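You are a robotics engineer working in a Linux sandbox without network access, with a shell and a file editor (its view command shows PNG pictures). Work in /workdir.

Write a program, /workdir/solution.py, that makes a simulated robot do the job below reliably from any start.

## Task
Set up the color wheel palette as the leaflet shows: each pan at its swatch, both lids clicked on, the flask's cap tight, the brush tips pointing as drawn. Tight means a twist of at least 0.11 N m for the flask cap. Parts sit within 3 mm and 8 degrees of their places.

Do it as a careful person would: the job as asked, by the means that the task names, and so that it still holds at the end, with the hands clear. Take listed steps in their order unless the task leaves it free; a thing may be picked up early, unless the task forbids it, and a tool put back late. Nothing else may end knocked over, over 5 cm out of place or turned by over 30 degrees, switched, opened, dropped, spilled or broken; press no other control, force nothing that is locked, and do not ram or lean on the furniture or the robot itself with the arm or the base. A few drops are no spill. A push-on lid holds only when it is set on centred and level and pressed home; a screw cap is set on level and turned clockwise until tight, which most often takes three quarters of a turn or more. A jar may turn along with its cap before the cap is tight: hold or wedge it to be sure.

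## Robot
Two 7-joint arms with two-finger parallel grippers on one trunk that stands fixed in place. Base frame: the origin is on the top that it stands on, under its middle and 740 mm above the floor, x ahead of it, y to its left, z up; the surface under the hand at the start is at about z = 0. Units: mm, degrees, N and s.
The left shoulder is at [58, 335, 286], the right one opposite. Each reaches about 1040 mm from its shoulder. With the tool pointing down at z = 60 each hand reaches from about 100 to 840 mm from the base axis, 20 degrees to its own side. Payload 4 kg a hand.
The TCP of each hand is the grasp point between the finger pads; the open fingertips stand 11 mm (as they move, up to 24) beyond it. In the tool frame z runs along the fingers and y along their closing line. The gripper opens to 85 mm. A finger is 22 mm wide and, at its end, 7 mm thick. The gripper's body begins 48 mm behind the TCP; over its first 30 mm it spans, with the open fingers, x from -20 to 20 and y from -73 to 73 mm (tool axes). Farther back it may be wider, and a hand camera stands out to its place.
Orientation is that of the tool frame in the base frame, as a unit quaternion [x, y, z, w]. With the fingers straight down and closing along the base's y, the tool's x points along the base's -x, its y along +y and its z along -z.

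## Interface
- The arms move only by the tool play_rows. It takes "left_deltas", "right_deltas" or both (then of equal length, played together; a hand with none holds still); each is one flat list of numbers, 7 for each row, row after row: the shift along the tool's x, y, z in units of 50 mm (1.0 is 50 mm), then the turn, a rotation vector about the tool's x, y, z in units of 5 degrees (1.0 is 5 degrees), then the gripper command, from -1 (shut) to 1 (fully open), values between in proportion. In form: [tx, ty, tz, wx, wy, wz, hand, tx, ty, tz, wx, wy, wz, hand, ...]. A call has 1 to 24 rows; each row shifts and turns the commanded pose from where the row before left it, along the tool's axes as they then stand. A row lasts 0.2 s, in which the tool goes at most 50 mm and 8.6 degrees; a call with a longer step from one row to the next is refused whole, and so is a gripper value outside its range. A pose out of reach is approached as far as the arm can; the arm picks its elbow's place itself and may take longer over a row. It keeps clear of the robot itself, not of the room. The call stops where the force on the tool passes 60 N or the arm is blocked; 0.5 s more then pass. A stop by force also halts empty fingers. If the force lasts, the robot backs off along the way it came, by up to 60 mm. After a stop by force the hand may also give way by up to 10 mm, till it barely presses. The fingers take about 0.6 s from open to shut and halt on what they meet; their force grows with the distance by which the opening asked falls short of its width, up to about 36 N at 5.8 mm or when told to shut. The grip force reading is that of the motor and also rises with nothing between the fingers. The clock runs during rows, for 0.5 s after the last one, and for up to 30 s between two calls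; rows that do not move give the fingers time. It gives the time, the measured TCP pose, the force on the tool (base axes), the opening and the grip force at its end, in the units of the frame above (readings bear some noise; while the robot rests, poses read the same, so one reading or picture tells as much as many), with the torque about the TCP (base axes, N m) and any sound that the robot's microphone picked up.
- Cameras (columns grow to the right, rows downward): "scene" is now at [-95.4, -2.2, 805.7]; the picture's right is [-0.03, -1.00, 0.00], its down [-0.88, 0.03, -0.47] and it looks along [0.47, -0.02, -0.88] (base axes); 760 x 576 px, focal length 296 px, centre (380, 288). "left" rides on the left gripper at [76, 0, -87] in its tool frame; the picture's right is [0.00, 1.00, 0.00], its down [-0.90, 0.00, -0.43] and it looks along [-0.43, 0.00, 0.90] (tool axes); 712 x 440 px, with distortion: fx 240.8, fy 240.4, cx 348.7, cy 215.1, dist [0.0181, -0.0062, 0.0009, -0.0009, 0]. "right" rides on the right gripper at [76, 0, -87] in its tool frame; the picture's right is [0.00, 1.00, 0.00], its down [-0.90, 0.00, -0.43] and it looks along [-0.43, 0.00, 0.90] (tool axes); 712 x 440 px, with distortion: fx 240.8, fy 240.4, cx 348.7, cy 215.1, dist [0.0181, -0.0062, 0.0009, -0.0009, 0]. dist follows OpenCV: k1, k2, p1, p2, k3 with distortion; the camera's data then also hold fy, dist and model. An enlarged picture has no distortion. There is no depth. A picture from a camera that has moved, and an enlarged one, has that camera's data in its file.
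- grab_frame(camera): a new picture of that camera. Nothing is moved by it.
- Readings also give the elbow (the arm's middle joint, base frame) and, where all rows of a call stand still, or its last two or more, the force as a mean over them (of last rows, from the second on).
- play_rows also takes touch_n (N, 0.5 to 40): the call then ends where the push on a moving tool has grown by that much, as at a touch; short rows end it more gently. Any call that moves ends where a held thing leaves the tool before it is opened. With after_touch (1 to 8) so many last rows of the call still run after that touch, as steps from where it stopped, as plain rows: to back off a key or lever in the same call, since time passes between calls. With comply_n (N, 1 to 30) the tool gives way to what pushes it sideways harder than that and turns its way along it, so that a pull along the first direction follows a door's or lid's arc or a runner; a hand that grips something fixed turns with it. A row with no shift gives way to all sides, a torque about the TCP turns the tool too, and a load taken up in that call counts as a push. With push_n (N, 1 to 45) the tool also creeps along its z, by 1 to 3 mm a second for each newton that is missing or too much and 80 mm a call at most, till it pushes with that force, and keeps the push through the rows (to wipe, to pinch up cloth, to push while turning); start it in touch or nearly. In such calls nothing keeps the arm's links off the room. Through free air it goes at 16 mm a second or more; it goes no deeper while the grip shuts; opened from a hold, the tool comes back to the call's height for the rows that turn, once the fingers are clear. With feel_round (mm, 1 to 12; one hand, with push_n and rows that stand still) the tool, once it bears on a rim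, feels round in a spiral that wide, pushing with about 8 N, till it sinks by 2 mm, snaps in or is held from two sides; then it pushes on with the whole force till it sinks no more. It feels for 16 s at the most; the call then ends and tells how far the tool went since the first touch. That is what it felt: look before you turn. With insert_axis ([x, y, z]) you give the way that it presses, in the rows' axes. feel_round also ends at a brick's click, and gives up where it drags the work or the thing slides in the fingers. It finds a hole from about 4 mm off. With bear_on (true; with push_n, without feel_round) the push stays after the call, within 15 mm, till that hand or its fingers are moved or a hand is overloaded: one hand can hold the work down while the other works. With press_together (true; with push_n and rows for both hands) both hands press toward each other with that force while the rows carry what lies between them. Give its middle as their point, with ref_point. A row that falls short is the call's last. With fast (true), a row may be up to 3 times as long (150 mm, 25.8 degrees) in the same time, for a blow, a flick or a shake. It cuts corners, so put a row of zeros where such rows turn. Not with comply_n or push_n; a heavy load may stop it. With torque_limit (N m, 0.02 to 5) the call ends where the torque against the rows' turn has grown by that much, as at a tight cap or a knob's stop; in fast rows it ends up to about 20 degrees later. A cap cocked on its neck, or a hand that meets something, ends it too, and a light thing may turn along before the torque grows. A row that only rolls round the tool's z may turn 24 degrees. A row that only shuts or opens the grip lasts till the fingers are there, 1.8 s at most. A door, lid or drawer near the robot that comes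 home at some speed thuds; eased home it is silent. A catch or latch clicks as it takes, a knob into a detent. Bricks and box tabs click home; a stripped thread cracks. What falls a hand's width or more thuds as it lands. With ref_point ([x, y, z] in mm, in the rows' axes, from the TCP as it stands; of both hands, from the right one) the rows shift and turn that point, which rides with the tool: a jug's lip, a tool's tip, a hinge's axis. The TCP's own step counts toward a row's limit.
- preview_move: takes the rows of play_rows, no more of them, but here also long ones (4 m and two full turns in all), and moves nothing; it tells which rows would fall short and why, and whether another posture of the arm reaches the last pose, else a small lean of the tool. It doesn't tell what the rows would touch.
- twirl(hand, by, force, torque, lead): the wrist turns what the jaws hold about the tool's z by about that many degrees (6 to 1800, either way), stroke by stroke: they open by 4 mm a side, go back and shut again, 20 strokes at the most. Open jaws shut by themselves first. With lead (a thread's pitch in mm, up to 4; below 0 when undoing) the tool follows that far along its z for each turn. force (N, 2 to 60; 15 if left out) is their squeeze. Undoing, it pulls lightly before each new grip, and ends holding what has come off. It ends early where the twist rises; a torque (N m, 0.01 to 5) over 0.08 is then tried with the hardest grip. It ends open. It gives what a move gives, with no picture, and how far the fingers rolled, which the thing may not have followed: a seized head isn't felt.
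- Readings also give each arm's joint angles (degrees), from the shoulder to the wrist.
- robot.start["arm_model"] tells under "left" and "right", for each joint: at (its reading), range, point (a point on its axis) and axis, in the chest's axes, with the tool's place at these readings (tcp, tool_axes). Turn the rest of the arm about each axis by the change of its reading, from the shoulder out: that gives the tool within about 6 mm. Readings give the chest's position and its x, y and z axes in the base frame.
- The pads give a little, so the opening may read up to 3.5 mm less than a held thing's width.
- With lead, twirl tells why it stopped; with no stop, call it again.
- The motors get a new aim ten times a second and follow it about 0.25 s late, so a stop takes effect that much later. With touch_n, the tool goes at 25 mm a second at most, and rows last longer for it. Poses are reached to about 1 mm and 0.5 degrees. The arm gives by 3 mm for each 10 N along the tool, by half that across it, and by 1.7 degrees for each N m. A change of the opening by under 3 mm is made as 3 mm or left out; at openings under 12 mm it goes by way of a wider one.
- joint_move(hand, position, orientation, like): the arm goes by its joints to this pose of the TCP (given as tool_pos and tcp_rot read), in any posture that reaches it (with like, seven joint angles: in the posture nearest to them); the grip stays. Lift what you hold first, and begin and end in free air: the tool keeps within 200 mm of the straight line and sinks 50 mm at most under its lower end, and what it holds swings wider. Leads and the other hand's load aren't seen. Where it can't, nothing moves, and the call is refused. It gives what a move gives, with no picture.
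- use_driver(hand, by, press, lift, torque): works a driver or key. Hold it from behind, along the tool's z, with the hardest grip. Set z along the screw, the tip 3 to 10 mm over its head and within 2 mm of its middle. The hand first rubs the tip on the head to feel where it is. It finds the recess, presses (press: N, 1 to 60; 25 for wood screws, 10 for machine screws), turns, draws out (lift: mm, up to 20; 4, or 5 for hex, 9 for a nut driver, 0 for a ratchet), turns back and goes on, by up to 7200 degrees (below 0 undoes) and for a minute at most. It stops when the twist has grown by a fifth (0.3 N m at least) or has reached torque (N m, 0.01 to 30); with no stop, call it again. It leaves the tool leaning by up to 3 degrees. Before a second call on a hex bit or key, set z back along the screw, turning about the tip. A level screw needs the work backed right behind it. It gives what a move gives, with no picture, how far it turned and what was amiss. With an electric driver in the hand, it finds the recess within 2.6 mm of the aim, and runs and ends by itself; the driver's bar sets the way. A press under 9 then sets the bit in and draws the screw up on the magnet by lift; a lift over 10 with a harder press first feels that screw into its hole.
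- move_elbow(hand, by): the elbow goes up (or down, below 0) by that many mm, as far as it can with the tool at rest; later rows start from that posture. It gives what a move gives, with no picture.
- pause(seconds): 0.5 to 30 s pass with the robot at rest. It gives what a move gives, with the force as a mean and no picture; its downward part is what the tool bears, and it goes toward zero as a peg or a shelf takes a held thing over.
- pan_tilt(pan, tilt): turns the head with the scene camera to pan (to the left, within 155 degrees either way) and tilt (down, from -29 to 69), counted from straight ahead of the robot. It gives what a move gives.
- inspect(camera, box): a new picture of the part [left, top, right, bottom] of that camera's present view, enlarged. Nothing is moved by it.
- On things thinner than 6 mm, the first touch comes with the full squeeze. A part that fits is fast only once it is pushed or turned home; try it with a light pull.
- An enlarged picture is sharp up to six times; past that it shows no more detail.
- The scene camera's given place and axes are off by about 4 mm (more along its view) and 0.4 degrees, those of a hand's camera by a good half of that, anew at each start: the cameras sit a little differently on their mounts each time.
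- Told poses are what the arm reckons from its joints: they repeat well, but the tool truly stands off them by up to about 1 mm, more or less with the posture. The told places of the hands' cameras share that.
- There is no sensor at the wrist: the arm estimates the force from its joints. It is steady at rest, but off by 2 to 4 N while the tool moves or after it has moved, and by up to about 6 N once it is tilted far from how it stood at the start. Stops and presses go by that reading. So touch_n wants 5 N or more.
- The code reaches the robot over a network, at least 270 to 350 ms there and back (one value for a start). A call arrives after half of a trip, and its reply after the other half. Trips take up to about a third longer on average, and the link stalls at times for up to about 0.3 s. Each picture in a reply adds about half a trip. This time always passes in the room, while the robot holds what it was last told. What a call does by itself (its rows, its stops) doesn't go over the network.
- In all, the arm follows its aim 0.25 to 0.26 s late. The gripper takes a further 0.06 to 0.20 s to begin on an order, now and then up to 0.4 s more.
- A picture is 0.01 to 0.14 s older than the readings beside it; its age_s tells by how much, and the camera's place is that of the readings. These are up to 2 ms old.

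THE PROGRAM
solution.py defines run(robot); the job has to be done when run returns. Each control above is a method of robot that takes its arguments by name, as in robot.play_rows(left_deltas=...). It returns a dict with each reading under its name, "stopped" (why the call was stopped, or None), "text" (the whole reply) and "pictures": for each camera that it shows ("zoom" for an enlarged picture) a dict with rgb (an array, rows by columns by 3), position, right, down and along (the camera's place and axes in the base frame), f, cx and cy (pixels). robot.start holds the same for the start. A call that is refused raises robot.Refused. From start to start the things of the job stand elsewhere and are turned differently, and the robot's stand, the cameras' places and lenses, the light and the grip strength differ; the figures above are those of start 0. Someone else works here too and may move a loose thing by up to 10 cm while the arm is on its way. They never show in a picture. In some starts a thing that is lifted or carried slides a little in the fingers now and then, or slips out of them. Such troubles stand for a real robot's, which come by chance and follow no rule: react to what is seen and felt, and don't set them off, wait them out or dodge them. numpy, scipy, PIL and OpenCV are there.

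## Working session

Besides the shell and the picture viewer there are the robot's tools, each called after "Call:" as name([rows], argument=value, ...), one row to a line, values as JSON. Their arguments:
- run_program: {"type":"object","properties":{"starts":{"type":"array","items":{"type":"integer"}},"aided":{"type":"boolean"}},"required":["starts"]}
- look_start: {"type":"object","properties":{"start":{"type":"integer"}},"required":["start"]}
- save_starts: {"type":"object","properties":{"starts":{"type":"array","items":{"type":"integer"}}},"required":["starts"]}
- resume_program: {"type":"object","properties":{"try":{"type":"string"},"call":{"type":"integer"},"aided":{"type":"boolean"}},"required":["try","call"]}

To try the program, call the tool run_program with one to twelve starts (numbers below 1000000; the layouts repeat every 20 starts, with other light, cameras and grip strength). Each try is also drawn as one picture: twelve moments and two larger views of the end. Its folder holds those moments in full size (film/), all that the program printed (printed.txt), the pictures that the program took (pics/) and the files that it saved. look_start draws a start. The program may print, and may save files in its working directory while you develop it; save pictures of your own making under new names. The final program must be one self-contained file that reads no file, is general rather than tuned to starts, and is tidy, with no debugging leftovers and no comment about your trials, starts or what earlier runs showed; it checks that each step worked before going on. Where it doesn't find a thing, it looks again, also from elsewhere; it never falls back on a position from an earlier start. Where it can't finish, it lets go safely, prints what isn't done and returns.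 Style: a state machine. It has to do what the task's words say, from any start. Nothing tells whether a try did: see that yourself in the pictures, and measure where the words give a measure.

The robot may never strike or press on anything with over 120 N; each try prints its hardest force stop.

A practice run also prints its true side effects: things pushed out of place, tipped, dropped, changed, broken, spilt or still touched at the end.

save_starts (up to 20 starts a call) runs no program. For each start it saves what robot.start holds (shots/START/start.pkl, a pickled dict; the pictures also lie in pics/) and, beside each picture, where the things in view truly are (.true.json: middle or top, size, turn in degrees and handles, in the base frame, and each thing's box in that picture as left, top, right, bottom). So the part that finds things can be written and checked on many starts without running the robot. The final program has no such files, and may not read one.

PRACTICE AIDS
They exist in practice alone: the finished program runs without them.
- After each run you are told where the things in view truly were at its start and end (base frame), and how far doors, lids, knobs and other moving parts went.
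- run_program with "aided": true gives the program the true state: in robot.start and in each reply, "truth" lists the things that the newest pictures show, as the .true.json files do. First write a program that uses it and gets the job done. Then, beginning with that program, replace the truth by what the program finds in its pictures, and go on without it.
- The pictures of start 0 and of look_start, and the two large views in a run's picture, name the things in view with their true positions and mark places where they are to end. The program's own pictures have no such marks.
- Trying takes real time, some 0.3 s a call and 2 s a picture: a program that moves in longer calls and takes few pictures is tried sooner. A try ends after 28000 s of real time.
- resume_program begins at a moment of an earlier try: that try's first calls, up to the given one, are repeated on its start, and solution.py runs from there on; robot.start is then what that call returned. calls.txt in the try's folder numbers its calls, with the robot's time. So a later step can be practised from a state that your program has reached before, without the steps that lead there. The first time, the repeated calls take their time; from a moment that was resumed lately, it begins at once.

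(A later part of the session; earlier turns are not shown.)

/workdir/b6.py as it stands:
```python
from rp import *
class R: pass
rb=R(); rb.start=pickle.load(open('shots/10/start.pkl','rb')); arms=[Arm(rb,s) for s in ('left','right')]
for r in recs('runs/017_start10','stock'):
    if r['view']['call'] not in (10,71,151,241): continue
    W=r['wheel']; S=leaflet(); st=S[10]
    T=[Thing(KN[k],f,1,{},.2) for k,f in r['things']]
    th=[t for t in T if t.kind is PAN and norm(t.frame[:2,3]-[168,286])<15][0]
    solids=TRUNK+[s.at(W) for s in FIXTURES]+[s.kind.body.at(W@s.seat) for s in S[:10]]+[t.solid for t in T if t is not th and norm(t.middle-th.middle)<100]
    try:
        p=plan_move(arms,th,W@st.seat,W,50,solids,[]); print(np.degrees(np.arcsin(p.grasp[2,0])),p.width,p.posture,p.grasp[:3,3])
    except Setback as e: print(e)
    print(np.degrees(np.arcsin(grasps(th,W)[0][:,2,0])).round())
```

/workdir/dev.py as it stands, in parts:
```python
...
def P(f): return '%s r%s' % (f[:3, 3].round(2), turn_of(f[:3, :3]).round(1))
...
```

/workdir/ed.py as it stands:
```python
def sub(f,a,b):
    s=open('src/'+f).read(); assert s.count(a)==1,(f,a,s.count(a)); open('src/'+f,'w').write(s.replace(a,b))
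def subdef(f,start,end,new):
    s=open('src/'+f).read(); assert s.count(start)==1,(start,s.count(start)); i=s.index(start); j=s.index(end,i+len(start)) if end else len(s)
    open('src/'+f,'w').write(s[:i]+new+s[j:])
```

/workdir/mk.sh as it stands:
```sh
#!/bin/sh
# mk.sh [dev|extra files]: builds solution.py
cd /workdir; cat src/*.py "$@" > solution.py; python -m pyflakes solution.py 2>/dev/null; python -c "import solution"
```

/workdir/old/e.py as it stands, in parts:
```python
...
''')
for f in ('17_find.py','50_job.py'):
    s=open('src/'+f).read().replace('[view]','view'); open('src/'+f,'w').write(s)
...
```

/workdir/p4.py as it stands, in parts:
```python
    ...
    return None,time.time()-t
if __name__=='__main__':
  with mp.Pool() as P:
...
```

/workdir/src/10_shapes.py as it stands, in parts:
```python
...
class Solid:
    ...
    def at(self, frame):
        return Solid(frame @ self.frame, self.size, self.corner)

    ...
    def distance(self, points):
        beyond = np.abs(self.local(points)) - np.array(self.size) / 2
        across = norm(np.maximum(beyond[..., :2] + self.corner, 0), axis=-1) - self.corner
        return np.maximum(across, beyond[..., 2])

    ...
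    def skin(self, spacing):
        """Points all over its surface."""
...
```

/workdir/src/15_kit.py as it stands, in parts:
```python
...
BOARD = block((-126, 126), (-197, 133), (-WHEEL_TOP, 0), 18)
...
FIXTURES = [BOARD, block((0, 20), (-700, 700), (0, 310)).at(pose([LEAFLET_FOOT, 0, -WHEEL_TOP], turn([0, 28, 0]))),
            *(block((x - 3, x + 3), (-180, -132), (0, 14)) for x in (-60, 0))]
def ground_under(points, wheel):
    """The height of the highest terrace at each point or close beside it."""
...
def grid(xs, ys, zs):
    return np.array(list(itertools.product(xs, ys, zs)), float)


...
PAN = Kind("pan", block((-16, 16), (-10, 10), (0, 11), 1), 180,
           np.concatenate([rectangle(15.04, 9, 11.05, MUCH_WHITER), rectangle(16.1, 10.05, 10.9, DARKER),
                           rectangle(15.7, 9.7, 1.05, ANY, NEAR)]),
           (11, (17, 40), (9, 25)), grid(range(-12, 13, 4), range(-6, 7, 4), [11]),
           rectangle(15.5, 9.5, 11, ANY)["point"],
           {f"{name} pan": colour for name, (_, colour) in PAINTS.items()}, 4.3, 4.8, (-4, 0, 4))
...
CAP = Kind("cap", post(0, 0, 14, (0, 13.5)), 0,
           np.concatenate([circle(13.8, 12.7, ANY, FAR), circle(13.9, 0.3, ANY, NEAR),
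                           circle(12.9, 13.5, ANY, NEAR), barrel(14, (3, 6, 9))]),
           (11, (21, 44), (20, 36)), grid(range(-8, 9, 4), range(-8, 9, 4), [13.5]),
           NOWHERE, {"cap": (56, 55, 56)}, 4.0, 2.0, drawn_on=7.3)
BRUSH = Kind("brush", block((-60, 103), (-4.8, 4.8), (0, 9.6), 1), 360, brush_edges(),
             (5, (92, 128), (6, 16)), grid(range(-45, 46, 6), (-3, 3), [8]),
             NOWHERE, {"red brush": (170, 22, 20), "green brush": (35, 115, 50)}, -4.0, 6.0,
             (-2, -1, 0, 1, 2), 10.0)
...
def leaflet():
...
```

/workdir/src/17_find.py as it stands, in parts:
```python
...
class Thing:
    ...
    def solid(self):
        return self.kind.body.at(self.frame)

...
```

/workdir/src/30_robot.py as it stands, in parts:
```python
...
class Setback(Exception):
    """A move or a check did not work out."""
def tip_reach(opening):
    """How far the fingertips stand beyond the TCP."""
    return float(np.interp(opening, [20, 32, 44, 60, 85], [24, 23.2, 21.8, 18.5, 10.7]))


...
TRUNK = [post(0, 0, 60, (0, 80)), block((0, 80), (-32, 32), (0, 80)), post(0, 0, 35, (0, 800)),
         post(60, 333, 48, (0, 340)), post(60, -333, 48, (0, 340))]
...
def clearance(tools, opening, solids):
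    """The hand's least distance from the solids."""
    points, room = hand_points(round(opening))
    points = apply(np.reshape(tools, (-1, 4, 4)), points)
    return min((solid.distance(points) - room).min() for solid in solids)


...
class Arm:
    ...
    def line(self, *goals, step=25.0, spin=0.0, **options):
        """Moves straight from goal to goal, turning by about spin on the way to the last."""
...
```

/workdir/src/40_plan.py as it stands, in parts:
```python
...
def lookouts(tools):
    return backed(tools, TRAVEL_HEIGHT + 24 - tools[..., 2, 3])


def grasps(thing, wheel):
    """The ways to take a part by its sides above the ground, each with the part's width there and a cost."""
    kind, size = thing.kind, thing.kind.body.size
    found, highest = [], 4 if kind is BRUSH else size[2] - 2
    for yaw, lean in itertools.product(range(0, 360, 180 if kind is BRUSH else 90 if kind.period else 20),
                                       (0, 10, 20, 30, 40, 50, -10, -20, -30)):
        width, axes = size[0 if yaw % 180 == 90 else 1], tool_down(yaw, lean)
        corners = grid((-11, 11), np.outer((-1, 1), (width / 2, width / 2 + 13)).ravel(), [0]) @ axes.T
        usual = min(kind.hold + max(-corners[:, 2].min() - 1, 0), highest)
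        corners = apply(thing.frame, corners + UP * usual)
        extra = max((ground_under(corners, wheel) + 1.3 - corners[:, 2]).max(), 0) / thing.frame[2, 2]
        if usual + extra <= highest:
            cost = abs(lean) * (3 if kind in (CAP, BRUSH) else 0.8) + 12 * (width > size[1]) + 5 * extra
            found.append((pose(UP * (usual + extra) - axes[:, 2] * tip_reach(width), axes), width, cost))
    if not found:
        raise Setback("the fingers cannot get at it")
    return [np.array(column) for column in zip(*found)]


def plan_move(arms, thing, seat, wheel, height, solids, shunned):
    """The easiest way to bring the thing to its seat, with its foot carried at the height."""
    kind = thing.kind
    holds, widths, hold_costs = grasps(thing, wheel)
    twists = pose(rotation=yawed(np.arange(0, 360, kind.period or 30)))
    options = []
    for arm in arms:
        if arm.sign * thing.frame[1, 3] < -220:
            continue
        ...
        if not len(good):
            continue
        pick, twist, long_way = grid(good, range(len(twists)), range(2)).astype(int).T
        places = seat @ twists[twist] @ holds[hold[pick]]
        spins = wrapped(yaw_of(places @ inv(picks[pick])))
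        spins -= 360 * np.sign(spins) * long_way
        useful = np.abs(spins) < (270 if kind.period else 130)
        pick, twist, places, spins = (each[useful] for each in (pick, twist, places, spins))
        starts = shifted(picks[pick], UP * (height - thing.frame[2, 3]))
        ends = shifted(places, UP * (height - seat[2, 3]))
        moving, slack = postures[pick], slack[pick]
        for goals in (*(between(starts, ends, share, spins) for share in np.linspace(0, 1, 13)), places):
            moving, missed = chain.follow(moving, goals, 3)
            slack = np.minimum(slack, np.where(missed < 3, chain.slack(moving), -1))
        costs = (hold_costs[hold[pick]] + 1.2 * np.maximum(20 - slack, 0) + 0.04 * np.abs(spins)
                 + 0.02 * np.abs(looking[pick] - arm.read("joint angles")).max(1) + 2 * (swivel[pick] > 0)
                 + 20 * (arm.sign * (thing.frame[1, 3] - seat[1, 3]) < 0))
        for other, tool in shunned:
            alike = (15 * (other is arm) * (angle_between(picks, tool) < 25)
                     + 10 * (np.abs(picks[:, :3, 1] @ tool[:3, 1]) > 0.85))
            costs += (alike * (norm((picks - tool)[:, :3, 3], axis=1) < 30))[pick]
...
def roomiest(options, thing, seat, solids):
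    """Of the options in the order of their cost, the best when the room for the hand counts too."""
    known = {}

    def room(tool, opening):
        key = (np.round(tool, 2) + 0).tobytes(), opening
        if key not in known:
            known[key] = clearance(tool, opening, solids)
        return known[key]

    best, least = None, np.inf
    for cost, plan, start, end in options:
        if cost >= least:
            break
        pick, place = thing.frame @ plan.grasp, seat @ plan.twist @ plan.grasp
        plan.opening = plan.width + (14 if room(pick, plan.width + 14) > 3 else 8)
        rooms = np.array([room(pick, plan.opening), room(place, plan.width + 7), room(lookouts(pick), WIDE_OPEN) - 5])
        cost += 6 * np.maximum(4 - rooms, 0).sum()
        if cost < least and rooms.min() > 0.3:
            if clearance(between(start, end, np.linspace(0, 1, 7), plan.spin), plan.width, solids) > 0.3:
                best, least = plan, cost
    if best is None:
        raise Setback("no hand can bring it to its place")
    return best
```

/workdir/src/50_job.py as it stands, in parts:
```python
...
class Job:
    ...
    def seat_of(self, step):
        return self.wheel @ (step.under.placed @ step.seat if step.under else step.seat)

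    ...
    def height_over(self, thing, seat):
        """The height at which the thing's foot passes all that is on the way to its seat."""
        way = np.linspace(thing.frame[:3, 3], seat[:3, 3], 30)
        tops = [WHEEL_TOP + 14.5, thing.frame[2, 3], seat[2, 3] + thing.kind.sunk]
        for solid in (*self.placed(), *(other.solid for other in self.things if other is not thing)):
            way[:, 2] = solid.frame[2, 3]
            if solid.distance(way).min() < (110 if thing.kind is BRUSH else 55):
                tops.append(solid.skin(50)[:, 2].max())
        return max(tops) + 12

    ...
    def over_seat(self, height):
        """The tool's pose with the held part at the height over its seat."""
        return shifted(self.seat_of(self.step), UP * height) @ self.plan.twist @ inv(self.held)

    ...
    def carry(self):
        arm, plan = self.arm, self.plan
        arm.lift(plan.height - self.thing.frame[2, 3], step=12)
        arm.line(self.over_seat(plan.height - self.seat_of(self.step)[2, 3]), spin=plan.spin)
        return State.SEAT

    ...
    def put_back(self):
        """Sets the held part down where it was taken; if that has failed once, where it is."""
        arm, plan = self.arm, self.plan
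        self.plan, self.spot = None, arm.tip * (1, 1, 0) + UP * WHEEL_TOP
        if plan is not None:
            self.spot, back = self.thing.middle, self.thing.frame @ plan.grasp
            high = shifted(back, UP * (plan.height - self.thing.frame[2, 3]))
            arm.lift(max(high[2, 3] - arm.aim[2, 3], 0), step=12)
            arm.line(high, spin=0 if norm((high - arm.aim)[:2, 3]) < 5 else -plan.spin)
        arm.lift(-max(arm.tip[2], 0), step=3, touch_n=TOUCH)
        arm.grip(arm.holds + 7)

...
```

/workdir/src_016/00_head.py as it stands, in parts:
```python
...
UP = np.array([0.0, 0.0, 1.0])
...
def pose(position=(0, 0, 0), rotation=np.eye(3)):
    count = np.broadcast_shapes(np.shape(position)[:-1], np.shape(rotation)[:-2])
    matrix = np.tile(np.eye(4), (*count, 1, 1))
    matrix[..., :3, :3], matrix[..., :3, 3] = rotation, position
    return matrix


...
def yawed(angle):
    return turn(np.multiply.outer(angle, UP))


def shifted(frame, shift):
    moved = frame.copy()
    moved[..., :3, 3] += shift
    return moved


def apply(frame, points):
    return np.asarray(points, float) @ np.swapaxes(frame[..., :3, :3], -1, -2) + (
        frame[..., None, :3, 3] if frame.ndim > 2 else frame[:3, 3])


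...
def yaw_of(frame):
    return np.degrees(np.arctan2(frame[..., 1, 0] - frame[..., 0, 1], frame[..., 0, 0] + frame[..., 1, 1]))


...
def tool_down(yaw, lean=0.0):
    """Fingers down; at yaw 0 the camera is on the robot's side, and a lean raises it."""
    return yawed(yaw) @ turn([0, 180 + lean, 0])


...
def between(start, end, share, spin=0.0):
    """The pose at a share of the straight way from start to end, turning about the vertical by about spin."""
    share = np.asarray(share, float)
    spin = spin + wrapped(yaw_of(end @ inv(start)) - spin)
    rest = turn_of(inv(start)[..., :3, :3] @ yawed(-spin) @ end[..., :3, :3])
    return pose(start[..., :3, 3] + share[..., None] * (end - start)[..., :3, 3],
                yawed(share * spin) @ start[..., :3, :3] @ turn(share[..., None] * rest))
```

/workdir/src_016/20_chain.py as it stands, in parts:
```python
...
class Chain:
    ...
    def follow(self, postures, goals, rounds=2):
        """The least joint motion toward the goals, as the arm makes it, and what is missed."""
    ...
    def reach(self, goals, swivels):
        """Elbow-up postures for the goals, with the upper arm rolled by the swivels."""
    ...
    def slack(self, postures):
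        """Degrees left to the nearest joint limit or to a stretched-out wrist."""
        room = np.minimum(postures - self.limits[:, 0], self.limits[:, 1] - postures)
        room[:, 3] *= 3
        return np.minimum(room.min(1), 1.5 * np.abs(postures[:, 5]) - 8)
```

```bash
cd /workdir && python - <<'E'
from ed import *
subdef('40_plan.py','def grasps(','def plan_move(','''def grasps(thing, wheel):
    """The ways to take a part by its sides above the ground, each with the part's width there and a cost."""
    kind, size, found = thing.kind, thing.kind.body.size, []
    for yaw, lean, aside in itertools.product(range(0, 360, 180 if kind is BRUSH else 90 if kind.period else 20),
                                              (0, 10, 20, 30, 40, 50, -10, -20, -30),
                                              (0, -4, 4, -8, 8) if kind is PAN else [0]):
        width, axes = size[0 if yaw % 180 == 90 else 1], tool_down(yaw, lean)
        corners = grid((-11, 11), np.outer((-1, 1), (width / 2, width / 2 + 11)).ravel(), [0]) @ axes.T
        dip = -corners[:, 2].min()
        highest = 4 if kind is BRUSH else size[2] - 2 + 0.3 * dip
        tip = yawed(yaw) @ [aside, 0, min(kind.hold + max(dip - 1, 0), highest)]
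        corners = apply(thing.frame, corners + tip)
        extra = max((ground_under(corners, wheel) + 1.3 - corners[:, 2]).max(), 0) / thing.frame[2, 2]
        if tip[2] + extra <= highest:
            cost = abs(lean) * (3 if kind in (CAP, BRUSH) else 0.8) + 12 * (width > size[1]) + 5 * (extra + abs(aside))
            found.append((pose(tip + UP * extra - axes[:, 2] * tip_reach(width), axes), width, cost))
    if not found:
        raise Setback("the fingers cannot get at it")
    return [np.array(column) for column in zip(*found)]


''')
E
OMP_NUM_THREADS=1 python p4.py pan; python b6.py | grep -v "^\[\|^ "
```

```text
pan board 4 of 200 alone 2 t 0.24
    alone [ 203. -291.] [-137. -214.] 48 12 no hand can 
    alone [154. 225.] [-136.  152.] 0 11 no hand can 
pan free 4 of 200 alone 4 t 0.21
    alone [  76. -467.] [-264. -590.] 64 405 no hand can 
    alone [ 149. -372.] [-141. -295.] 118 85 no hand can 
    alone [ 80. 510.] [-210.  537.] -49 398 no hand can 
    alone [ 84. 498.] [-206.  575.] 44 436 no hand can 
40.00000000000001 20 [-11.27  38.51 -71.4  121.44  29.04  76.09 165.  ] [-15.43   0.    28.76]
30.000000000000018 32 [-73.11  50.79 -69.08 114.38  18.64  77.69 146.09] [ -0.   -11.6   30.36]
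40.00000000000001 20 [-10.7   38.76 -71.86 121.99  28.78  76.18 164.27] [-15.43   0.    28.76]
40.00000000000001 20 [-11.13  38.32 -72.44 122.62  28.92  75.68 163.6 ] [-15.43   0.    28.76]
```

```bash
cd /workdir && cat > p5.py <<'E'
import p4,rp,sys
from rp import *
import multiprocessing as mp
def hard(a):
    kn,seed=a; rng=np.random.default_rng(seed)
    W=pose([rng.choice([290,340]),rng.choice([-77,-27,23,73,123]),23])
    S=leaflet(); c=[s for s in S if s.kind.name==kn]; st=c[rng.integers(len(c))]; k=st.kind
    seat=lambda s: W@(s.under.seat@s.seat if s.under else s.seat)
    placed=[s.kind.body.at(seat(s)) for s in S[:S.index(st)]]
    fixed=TRUNK+[s.at(W) for s in FIXTURES]
    while 1:
        p=rng.uniform([50,-530],[230,530]); d=norm(np.abs(p)-[58,335])
        th=Thing(k,pose([*p,float(ground_under(np.array([*p,0.]),W))],yawed(rng.uniform(0,360))),1,{},0.2)
        if 90<d<190 and BOARD.at(W).distance(th.solid.skin(4)).min()>15: break
    try: plan_move(p4.arms,th,seat(st),W,max(50,seat(st)[2,3]+20,75*(k is not PAN)),fixed+placed,[])
    except Setback as e: return (p.round(),round(float(yaw_of(th.frame))),round(d),st.name)
if __name__=='__main__':
    for sw in eval(sys.argv[1]):
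        rp.SWIVELS=sw
        with mp.Pool() as P:
            for kn in sys.argv[2:]:
                o=[x for x in P.map(hard,[(kn,s) for s in range(200)]) if x]; print(sw,kn,len(o),*[f'{x[0].astype(int)}{x[1]}' for x in o[:12]])
E
OMP_NUM_THREADS=1 python p5.py "[(-55,-30,-80),(-55,-30,-80,-105),(-55,-30,-80,-10),(-55,-30,-80,-105,-10,15)]" pan
```

```text
(-55, -30, -80) pan 10 [  63 -425]-5 [  57 -476]64 [ 60 520]-49 [  89 -498]-79 [ 62 508]44 [ 101 -424]-110 [ 150 -310]64 [  52 -430]-13 [ 50 483]-107 [  65 -492]80
(-55, -30, -80, -105) pan 10 [  63 -425]-5 [  57 -476]64 [ 60 520]-49 [  89 -498]-79 [ 62 508]44 [ 101 -424]-110 [ 150 -310]64 [  52 -430]-13 [ 50 483]-107 [  65 -492]80
(-55, -30, -80, -10) pan 10 [  63 -425]-5 [  57 -476]64 [ 60 520]-49 [  89 -498]-79 [ 62 508]44 [ 101 -424]-110 [ 150 -310]64 [  52 -430]-13 [ 50 483]-107 [  65 -492]80
(-55, -30, -80, -105, -10, 15) pan 10 [  63 -425]-5 [  57 -476]64 [ 60 520]-49 [  89 -498]-79 [ 62 508]44 [ 101 -424]-110 [ 150 -310]64 [  52 -430]-13 [ 50 483]-107 [  65 -492]80
```

```bash
cd /workdir && cat > b8.py <<'E'
from rp import *
import p4
W=pose([340,23,23]); print(p4.arms[0].chain.limits.T)
for p,yaw in (((60,520),-49),((89,-498),-79),((150,-310),64),((101,-424),-110)):
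    arm=p4.arms[p[1]<0]; chain=arm.chain
    th=Thing(PAN,pose([*p,0],yawed(yaw)),1,{},.2); H,w,c=grasps(th,W)
    keep=np.abs((H[:,:3,3]+H[:,:3,2]*np.array([tip_reach(x) for x in w])[:,None])[:,:2]).max(1)<.1; H,w=H[keep],w[keep]
    print(p,yaw)
    rows=[]
    for sw in (-10,-30,-55,-80,-105):
        picks=th.frame@H; q,m=chain.reach(picks,np.full(len(H),sw)); l,m2=chain.follow(q,lookouts(picks),5)
        for i in range(len(H)):
            rows.append((min(chain.slack(q[[i]])[0],chain.slack(l[[i]])[0]),sw,round(np.degrees(np.arcsin(H[i,2,0]))),w[i],q[i].round(),l[i].round(),round(max(m[i],m2[i])),round(clearance(picks[i],28,TRUNK)),round(clearance(lookouts(picks[i]),85,TRUNK))))
    for r in sorted([r for r in rows if r[6]<2],key=lambda r:-r[0])[:5]: print('  %.0f'%r[0],*r[1:])
E
python b8.py
```

```text
[[-175. -126. -175.    2. -175. -117. -175.]
 [ 175.  126.  175.  145.  175.  117.  175.]]
(60, 520) -49
  45 -10 -30 20 [-117.   41.  -10.  128.   -8.   39.  -16.] [-120.   28.   -9.  109.   -6.   72.  -17.] 0 117 180
  44 -10 -30 32 [-75.  41. -10. 130.  29.  42.  -2.] [-77.  28. -20. 111.  18.  73.   6.] 0 111 170
  40 -30 -30 32 [-89.  45. -30. 129.  42.  50. -18.] [-91.  33. -41. 111.  25.  77.  -5.] 0 111 170
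  35 -30 -30 20 [-131.   45.  -30.  128.   12.   40.  -38.] [-140.   33.  -39.  109.    6.   72.  -33.] 0 117 180
  31 -55 -30 32 [-104.   57.  -55.  129.   55.   67.  -36.] [-104.   44.  -66.  110.   36.   86.  -21.] 0 111 170
(89, -498) -79
  43 -10 -30 20 [-87.  41. -10. 127.   9.  42.  -9.] [-90.  29. -14. 108.   5.  74.  -6.] 0 111 196
  40 -30 -30 20 [-101.   46.  -30.  127.   26.   46.  -29.] [-107.   34.  -39.  107.   15.   77.  -20.] 0 111 196
  33 -55 -30 20 [-117.   58.  -55.  126.   44.   59.  -52.] [-120.   46.  -65.  107.   28.   84.  -38.] 0 111 196
  33 -55 30 20 [-117.   58.  -55.  126.   44.   59.  128.] [-120.   46.  -65.  107.   28.   84.  142.] 0 81 159
  29 -80 20 20 [-127.   73.  -80.  135.   64.   73.  101.] [-131.   58.  -94.  119.   42.   87.  117.] 0 58 107
(150, -310) 64
  31 -55 40 32 [-52.  65. -55. 135.  42.  52. 113.] [-59.  51. -67. 111.  22.  84. 131.] 0 22 128
  25 -55 40 20 [ 11.  65. -55. 137.  53.  66. 127.] [ 12.  50. -67. 113.  30.  90. 145.] 0 22 118
  23 -30 40 32 [-37.  51. -30. 135.  19.  40. 144.] [-46.  38. -42. 111.  10.  78. 152.] 0 22 128
  22 -30 50 32 [-38.  59. -30. 127.  17.  51. 147.] [-41.  49. -37.  95.   9.  93. 153.] 0 27 189
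  19 -80 40 32 [-61.  88. -80. 134.  55.  77.  88.] [-62.  73. -93. 110.  35.  98. 104.] 0 22 128
(101, -424) -110
  34 -55 40 20 [-134.   64.  -55.  134.   40.   52.  113.] [-141.   51.  -67.  110.   21.   83.  130.] 0 29 131
  26 -55 40 32 [-72.  65. -55. 134.  52.  67. 129.] [-71.  51. -66. 110.  31.  91. 146.] 0 29 130
  24 -30 40 20 [-118.   51.  -30.  134.   16.   40.  144.] [-128.   38.  -41.  110.    8.   78.  151.] 0 29 131
  22 -30 50 20 [-120.   59.  -30.  126.   14.   51.  147.] [-123.   49.  -36.   94.    8.   92.  153.] 0 33 191
  20 -80 40 20 [-143.   88.  -80.  133.   55.   76.   87.] [-144.   74.  -93.  110.   35.   97.  103.] 0 29 131
```

```bash
cd /workdir && python - <<'E'
from ed import *
sub('40_plan.py','''def grasps(thing, wheel):''','''def detour(thing):
    """The shift ahead that first takes a lifted part out from beside a shoulder."""
    x, y, _ = thing.middle
    return np.array([max(240 - x, 0) * (abs(y) > 280), 0, 0])


def grasps(thing, wheel):''')
sub('40_plan.py','''        starts = shifted(picks[pick], UP * (height - thing.frame[2, 3]))
        ends = shifted(places, UP * (height - seat[2, 3]))
        moving, slack = postures[pick], slack[pick]
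        for goals in (*(between(starts, ends, share, spins) for share in np.linspace(0, 1, 13)), places):
''','''        starts = shifted(picks[pick], UP * (height - thing.frame[2, 3]) + detour(thing))
        ends = shifted(places, UP * (height - seat[2, 3]))
        moving, slack = postures[pick], slack[pick]
        for goals in (*(shifted(starts, -share * detour(thing)) for share in (1, 0.66, 0.33)),
                      *(between(starts, ends, share, spins) for share in np.linspace(0, 1, 13)), places):
''')
sub('40_plan.py','''            if clearance(between(start, end, np.linspace(0, 1, 7), plan.spin), plan.width, solids) > 0.3:
''','''            way = [*(shifted(start, -share * detour(thing)) for share in (1, 0.5)),
                   *between(start, end, np.linspace(0, 1, 7), plan.spin)]
            if clearance(way, plan.width, solids) > 0.3:
''')
sub('50_job.py','''        way = np.linspace(thing.frame[:3, 3], seat[:3, 3], 30)
''','''        way = np.vstack([np.linspace(thing.middle + detour(thing), end, 30) for end in (thing.middle, seat[:3, 3])])
''')
sub('50_job.py','''        arm.line(self.over_seat(plan.height - self.seat_of(self.step)[2, 3]), spin=plan.spin)
''','''        arm.line(shifted(arm.aim, detour(self.thing)), self.over_seat(plan.height - self.seat_of(self.step)[2, 3]),
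                 spin=plan.spin)
''')
sub('50_job.py','''            arm.line(high, spin=0 if norm((high - arm.aim)[:2, 3]) < 5 else -plan.spin)
''','''            arm.line(shifted(high, detour(self.thing)), spin=-plan.spin / 2)
            arm.line(high)
''')
E
OMP_NUM_THREADS=1 python p5.py "[(-55,-30,-80)]" pan lid flask cap;OMP_NUM_THREADS=1 python p4.py pan
```

```text
(-55, -30, -80) pan 1 [ 150 -310]64
(-55, -30, -80) lid 3 [146 294]-95 [152 316]90 [ 150 -310]64
(-55, -30, -80) flask 3 [  64 -241]-136 [  76 -239]123 [ 95 238]76
(-55, -30, -80) cap 0
pan board 4 of 200 alone 2 t 0.28
    alone [ 203. -291.] [-137. -214.] 48 12 no hand can 
    alone [154. 225.] [-136.  152.] 0 11 no hand can 
pan free 1 of 200 alone 1 t 0.24
    alone [ 149. -372.] [-141. -295.] 118 85 no hand can 
```

```bash
cd /workdir && ls -d runs/01[2-7]_* | wc -l; grep -H "SETBACK" runs/01[2-7]_*/log.txt | sed 's/runs.//; s/.log.txt:!! SETBACK//' | sort | uniq -c | awk '{$1=$1};1' | cut -c1-110; grep -H -i "thud\|left the\|leaves" runs/01[2-7]_*/log.txt | cut -c1-260
```

```text
26
1 012_start0 CALIBRATE a hand's views of it disagree
2 012_start0 GRASP it looks different from close by
1 012_start0 VERIFY it does not sit in its seat
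1 013_start1 GRASP it is no longer there
2 013_start1 SEAT it does not go into its seat
2 013_start1 VERIFY it does not sit in its seat
2 013_start2 APPROACH it is not seen twice in one place
7 013_start2 APPROACH the fingers cannot get at it
1 013_start2 GRASP it is no longer there
5 013_start2 GRASP it looks different from close by
1 013_start2 GRASP stopped in row 1 (right hand): the held thing left the tool; the commanded pose is now the 
1 013_start2 SEAT it does not go into its seat
5 013_start2 VERIFY it does not sit in its seat
6 013_start3 APPROACH the fingers cannot get at it
1 013_start3 GRASP it is no longer there
1 013_start3 GRASP it looks different from close by
2 013_start3 GRASP the fingers did not close on it
3 013_start3 SEAT it does not go into its seat
1 013_start3 VERIFY it does not sit in its seat
1 013_start4 GRASP it is no longer there
1 013_start4 GRASP it looks different from close by
1 013_start4 GRASP the fingers did not close on it
1 013_start4 VERIFY it does not sit in its seat
1 013_start5 APPROACH no hand can bring it to its place
1 013_start5 GRASP it is no longer there
5 013_start5 GRASP it looks different from close by
1 013_start5 SEAT it does not go into its seat
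1 013_start5 SEAT it has slid too far in the fingers
2 013_start5 VERIFY it does not sit in its seat
5 013_start7 APPROACH the fingers cannot get at it
1 013_start7 CARRY it slipped out of the fingers
2 013_start7 GRASP it looks different from close by
1 013_start7 GRASP the fingers did not close on it
1 013_start7 RECOVER stopped in row 2 (left hand): the held thing left the tool; the commanded pose is now the
2 013_start7 SEARCH it was not found
8 013_start7 SEAT it does not go into its seat
2 013_start7 VERIFY it does not sit in its seat
1 016_start2 APPROACH it is not seen twice in one place
1 016_start3 APPROACH it is not seen twice in one place
1 016_start3 GRASP it is not where it was seen
3 016_start3 GRASP the fingers met something
1 016_start3 SEAT it does not go into its seat
1 016_start6 APPROACH it is not seen twice in one place
3 016_start6 GRASP it is not where it was seen
1 016_start6 GRASP the fingers did not close on it
1 016_start6 VERIFY it does not sit in its seat
1 016_start7 APPROACH no hand can bring it to its place
1 016_start7 RECOVER it slipped out of the fingers
1 016_start7 SEAT it does not go into its seat
6 016_start7 SEAT it has slid too far in the fingers
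1 016_start8 APPROACH it is not seen twice in one place
1 016_start8 GRASP it is not where it was seen
6 016_start8 SEARCH it was not found
1 016_start9 APPROACH it is not seen twice in one place
2 016_start9 GRASP it is not where it was seen
2 017_start10 APPROACH no hand can bring it to its place
1 017_start10 APPROACH the fingers cannot get at it
2 017_start16 SEAT it does not go into its seat
1 017_start16 SEAT it has slid too far in the fingers
1 017_start17 GRASP it is not where it was seen
1 017_start17 SEAT it does not go into its seat
1 017_start17 VERIFY it does not sit in its seat
runs/013_start2/log.txt:   #347 play_rows r n1  p[266.1, 28.9, 59.5] F[1.8, -0.7, 0.4] w0.0 t608 stopped in row 1 (right hand): the held thing left the tool; the commanded pose is now the measured one
runs/013_start2/log.txt:!! SETBACK GRASP stopped in row 1 (right hand): the held thing left the tool; the commanded pose is now the measured one
runs/013_start7/log.txt:   #549 play_rows l n3  p[295.5, 44.3, 117.9] F[0.4, 0.4, -1.0] w0.0 t910 stopped in row 2 (left hand): the held thing left the tool; the commanded pose is now the measured one
runs/013_start7/log.txt:!! SETBACK RECOVER stopped in row 2 (left hand): the held thing left the tool; the commanded pose is now the measured one
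runs/013_start7/log.txt:   #639 play_rows l n10  p[385.6, 301.8, 77.5] F[-0.1, 2.7, -1.2] w0.0 t1060 stopped in row 5 (left hand): the held thing left the tool; the commanded pose is now the measured one
runs/016_start7/log.txt:   #304 play_rows l n16  p[199.2, 341.8, 76.6] F[2.3, 2.0, -0.9] w0.0 t516 stopped in row 11 (left hand): the held thing left the tool; the commanded pose is now the measured one
```

```bash
cd /workdir && ./mk.sh dev.py && rm -rf src_018 && cp -r src src_018
```

```text
(no output)
```

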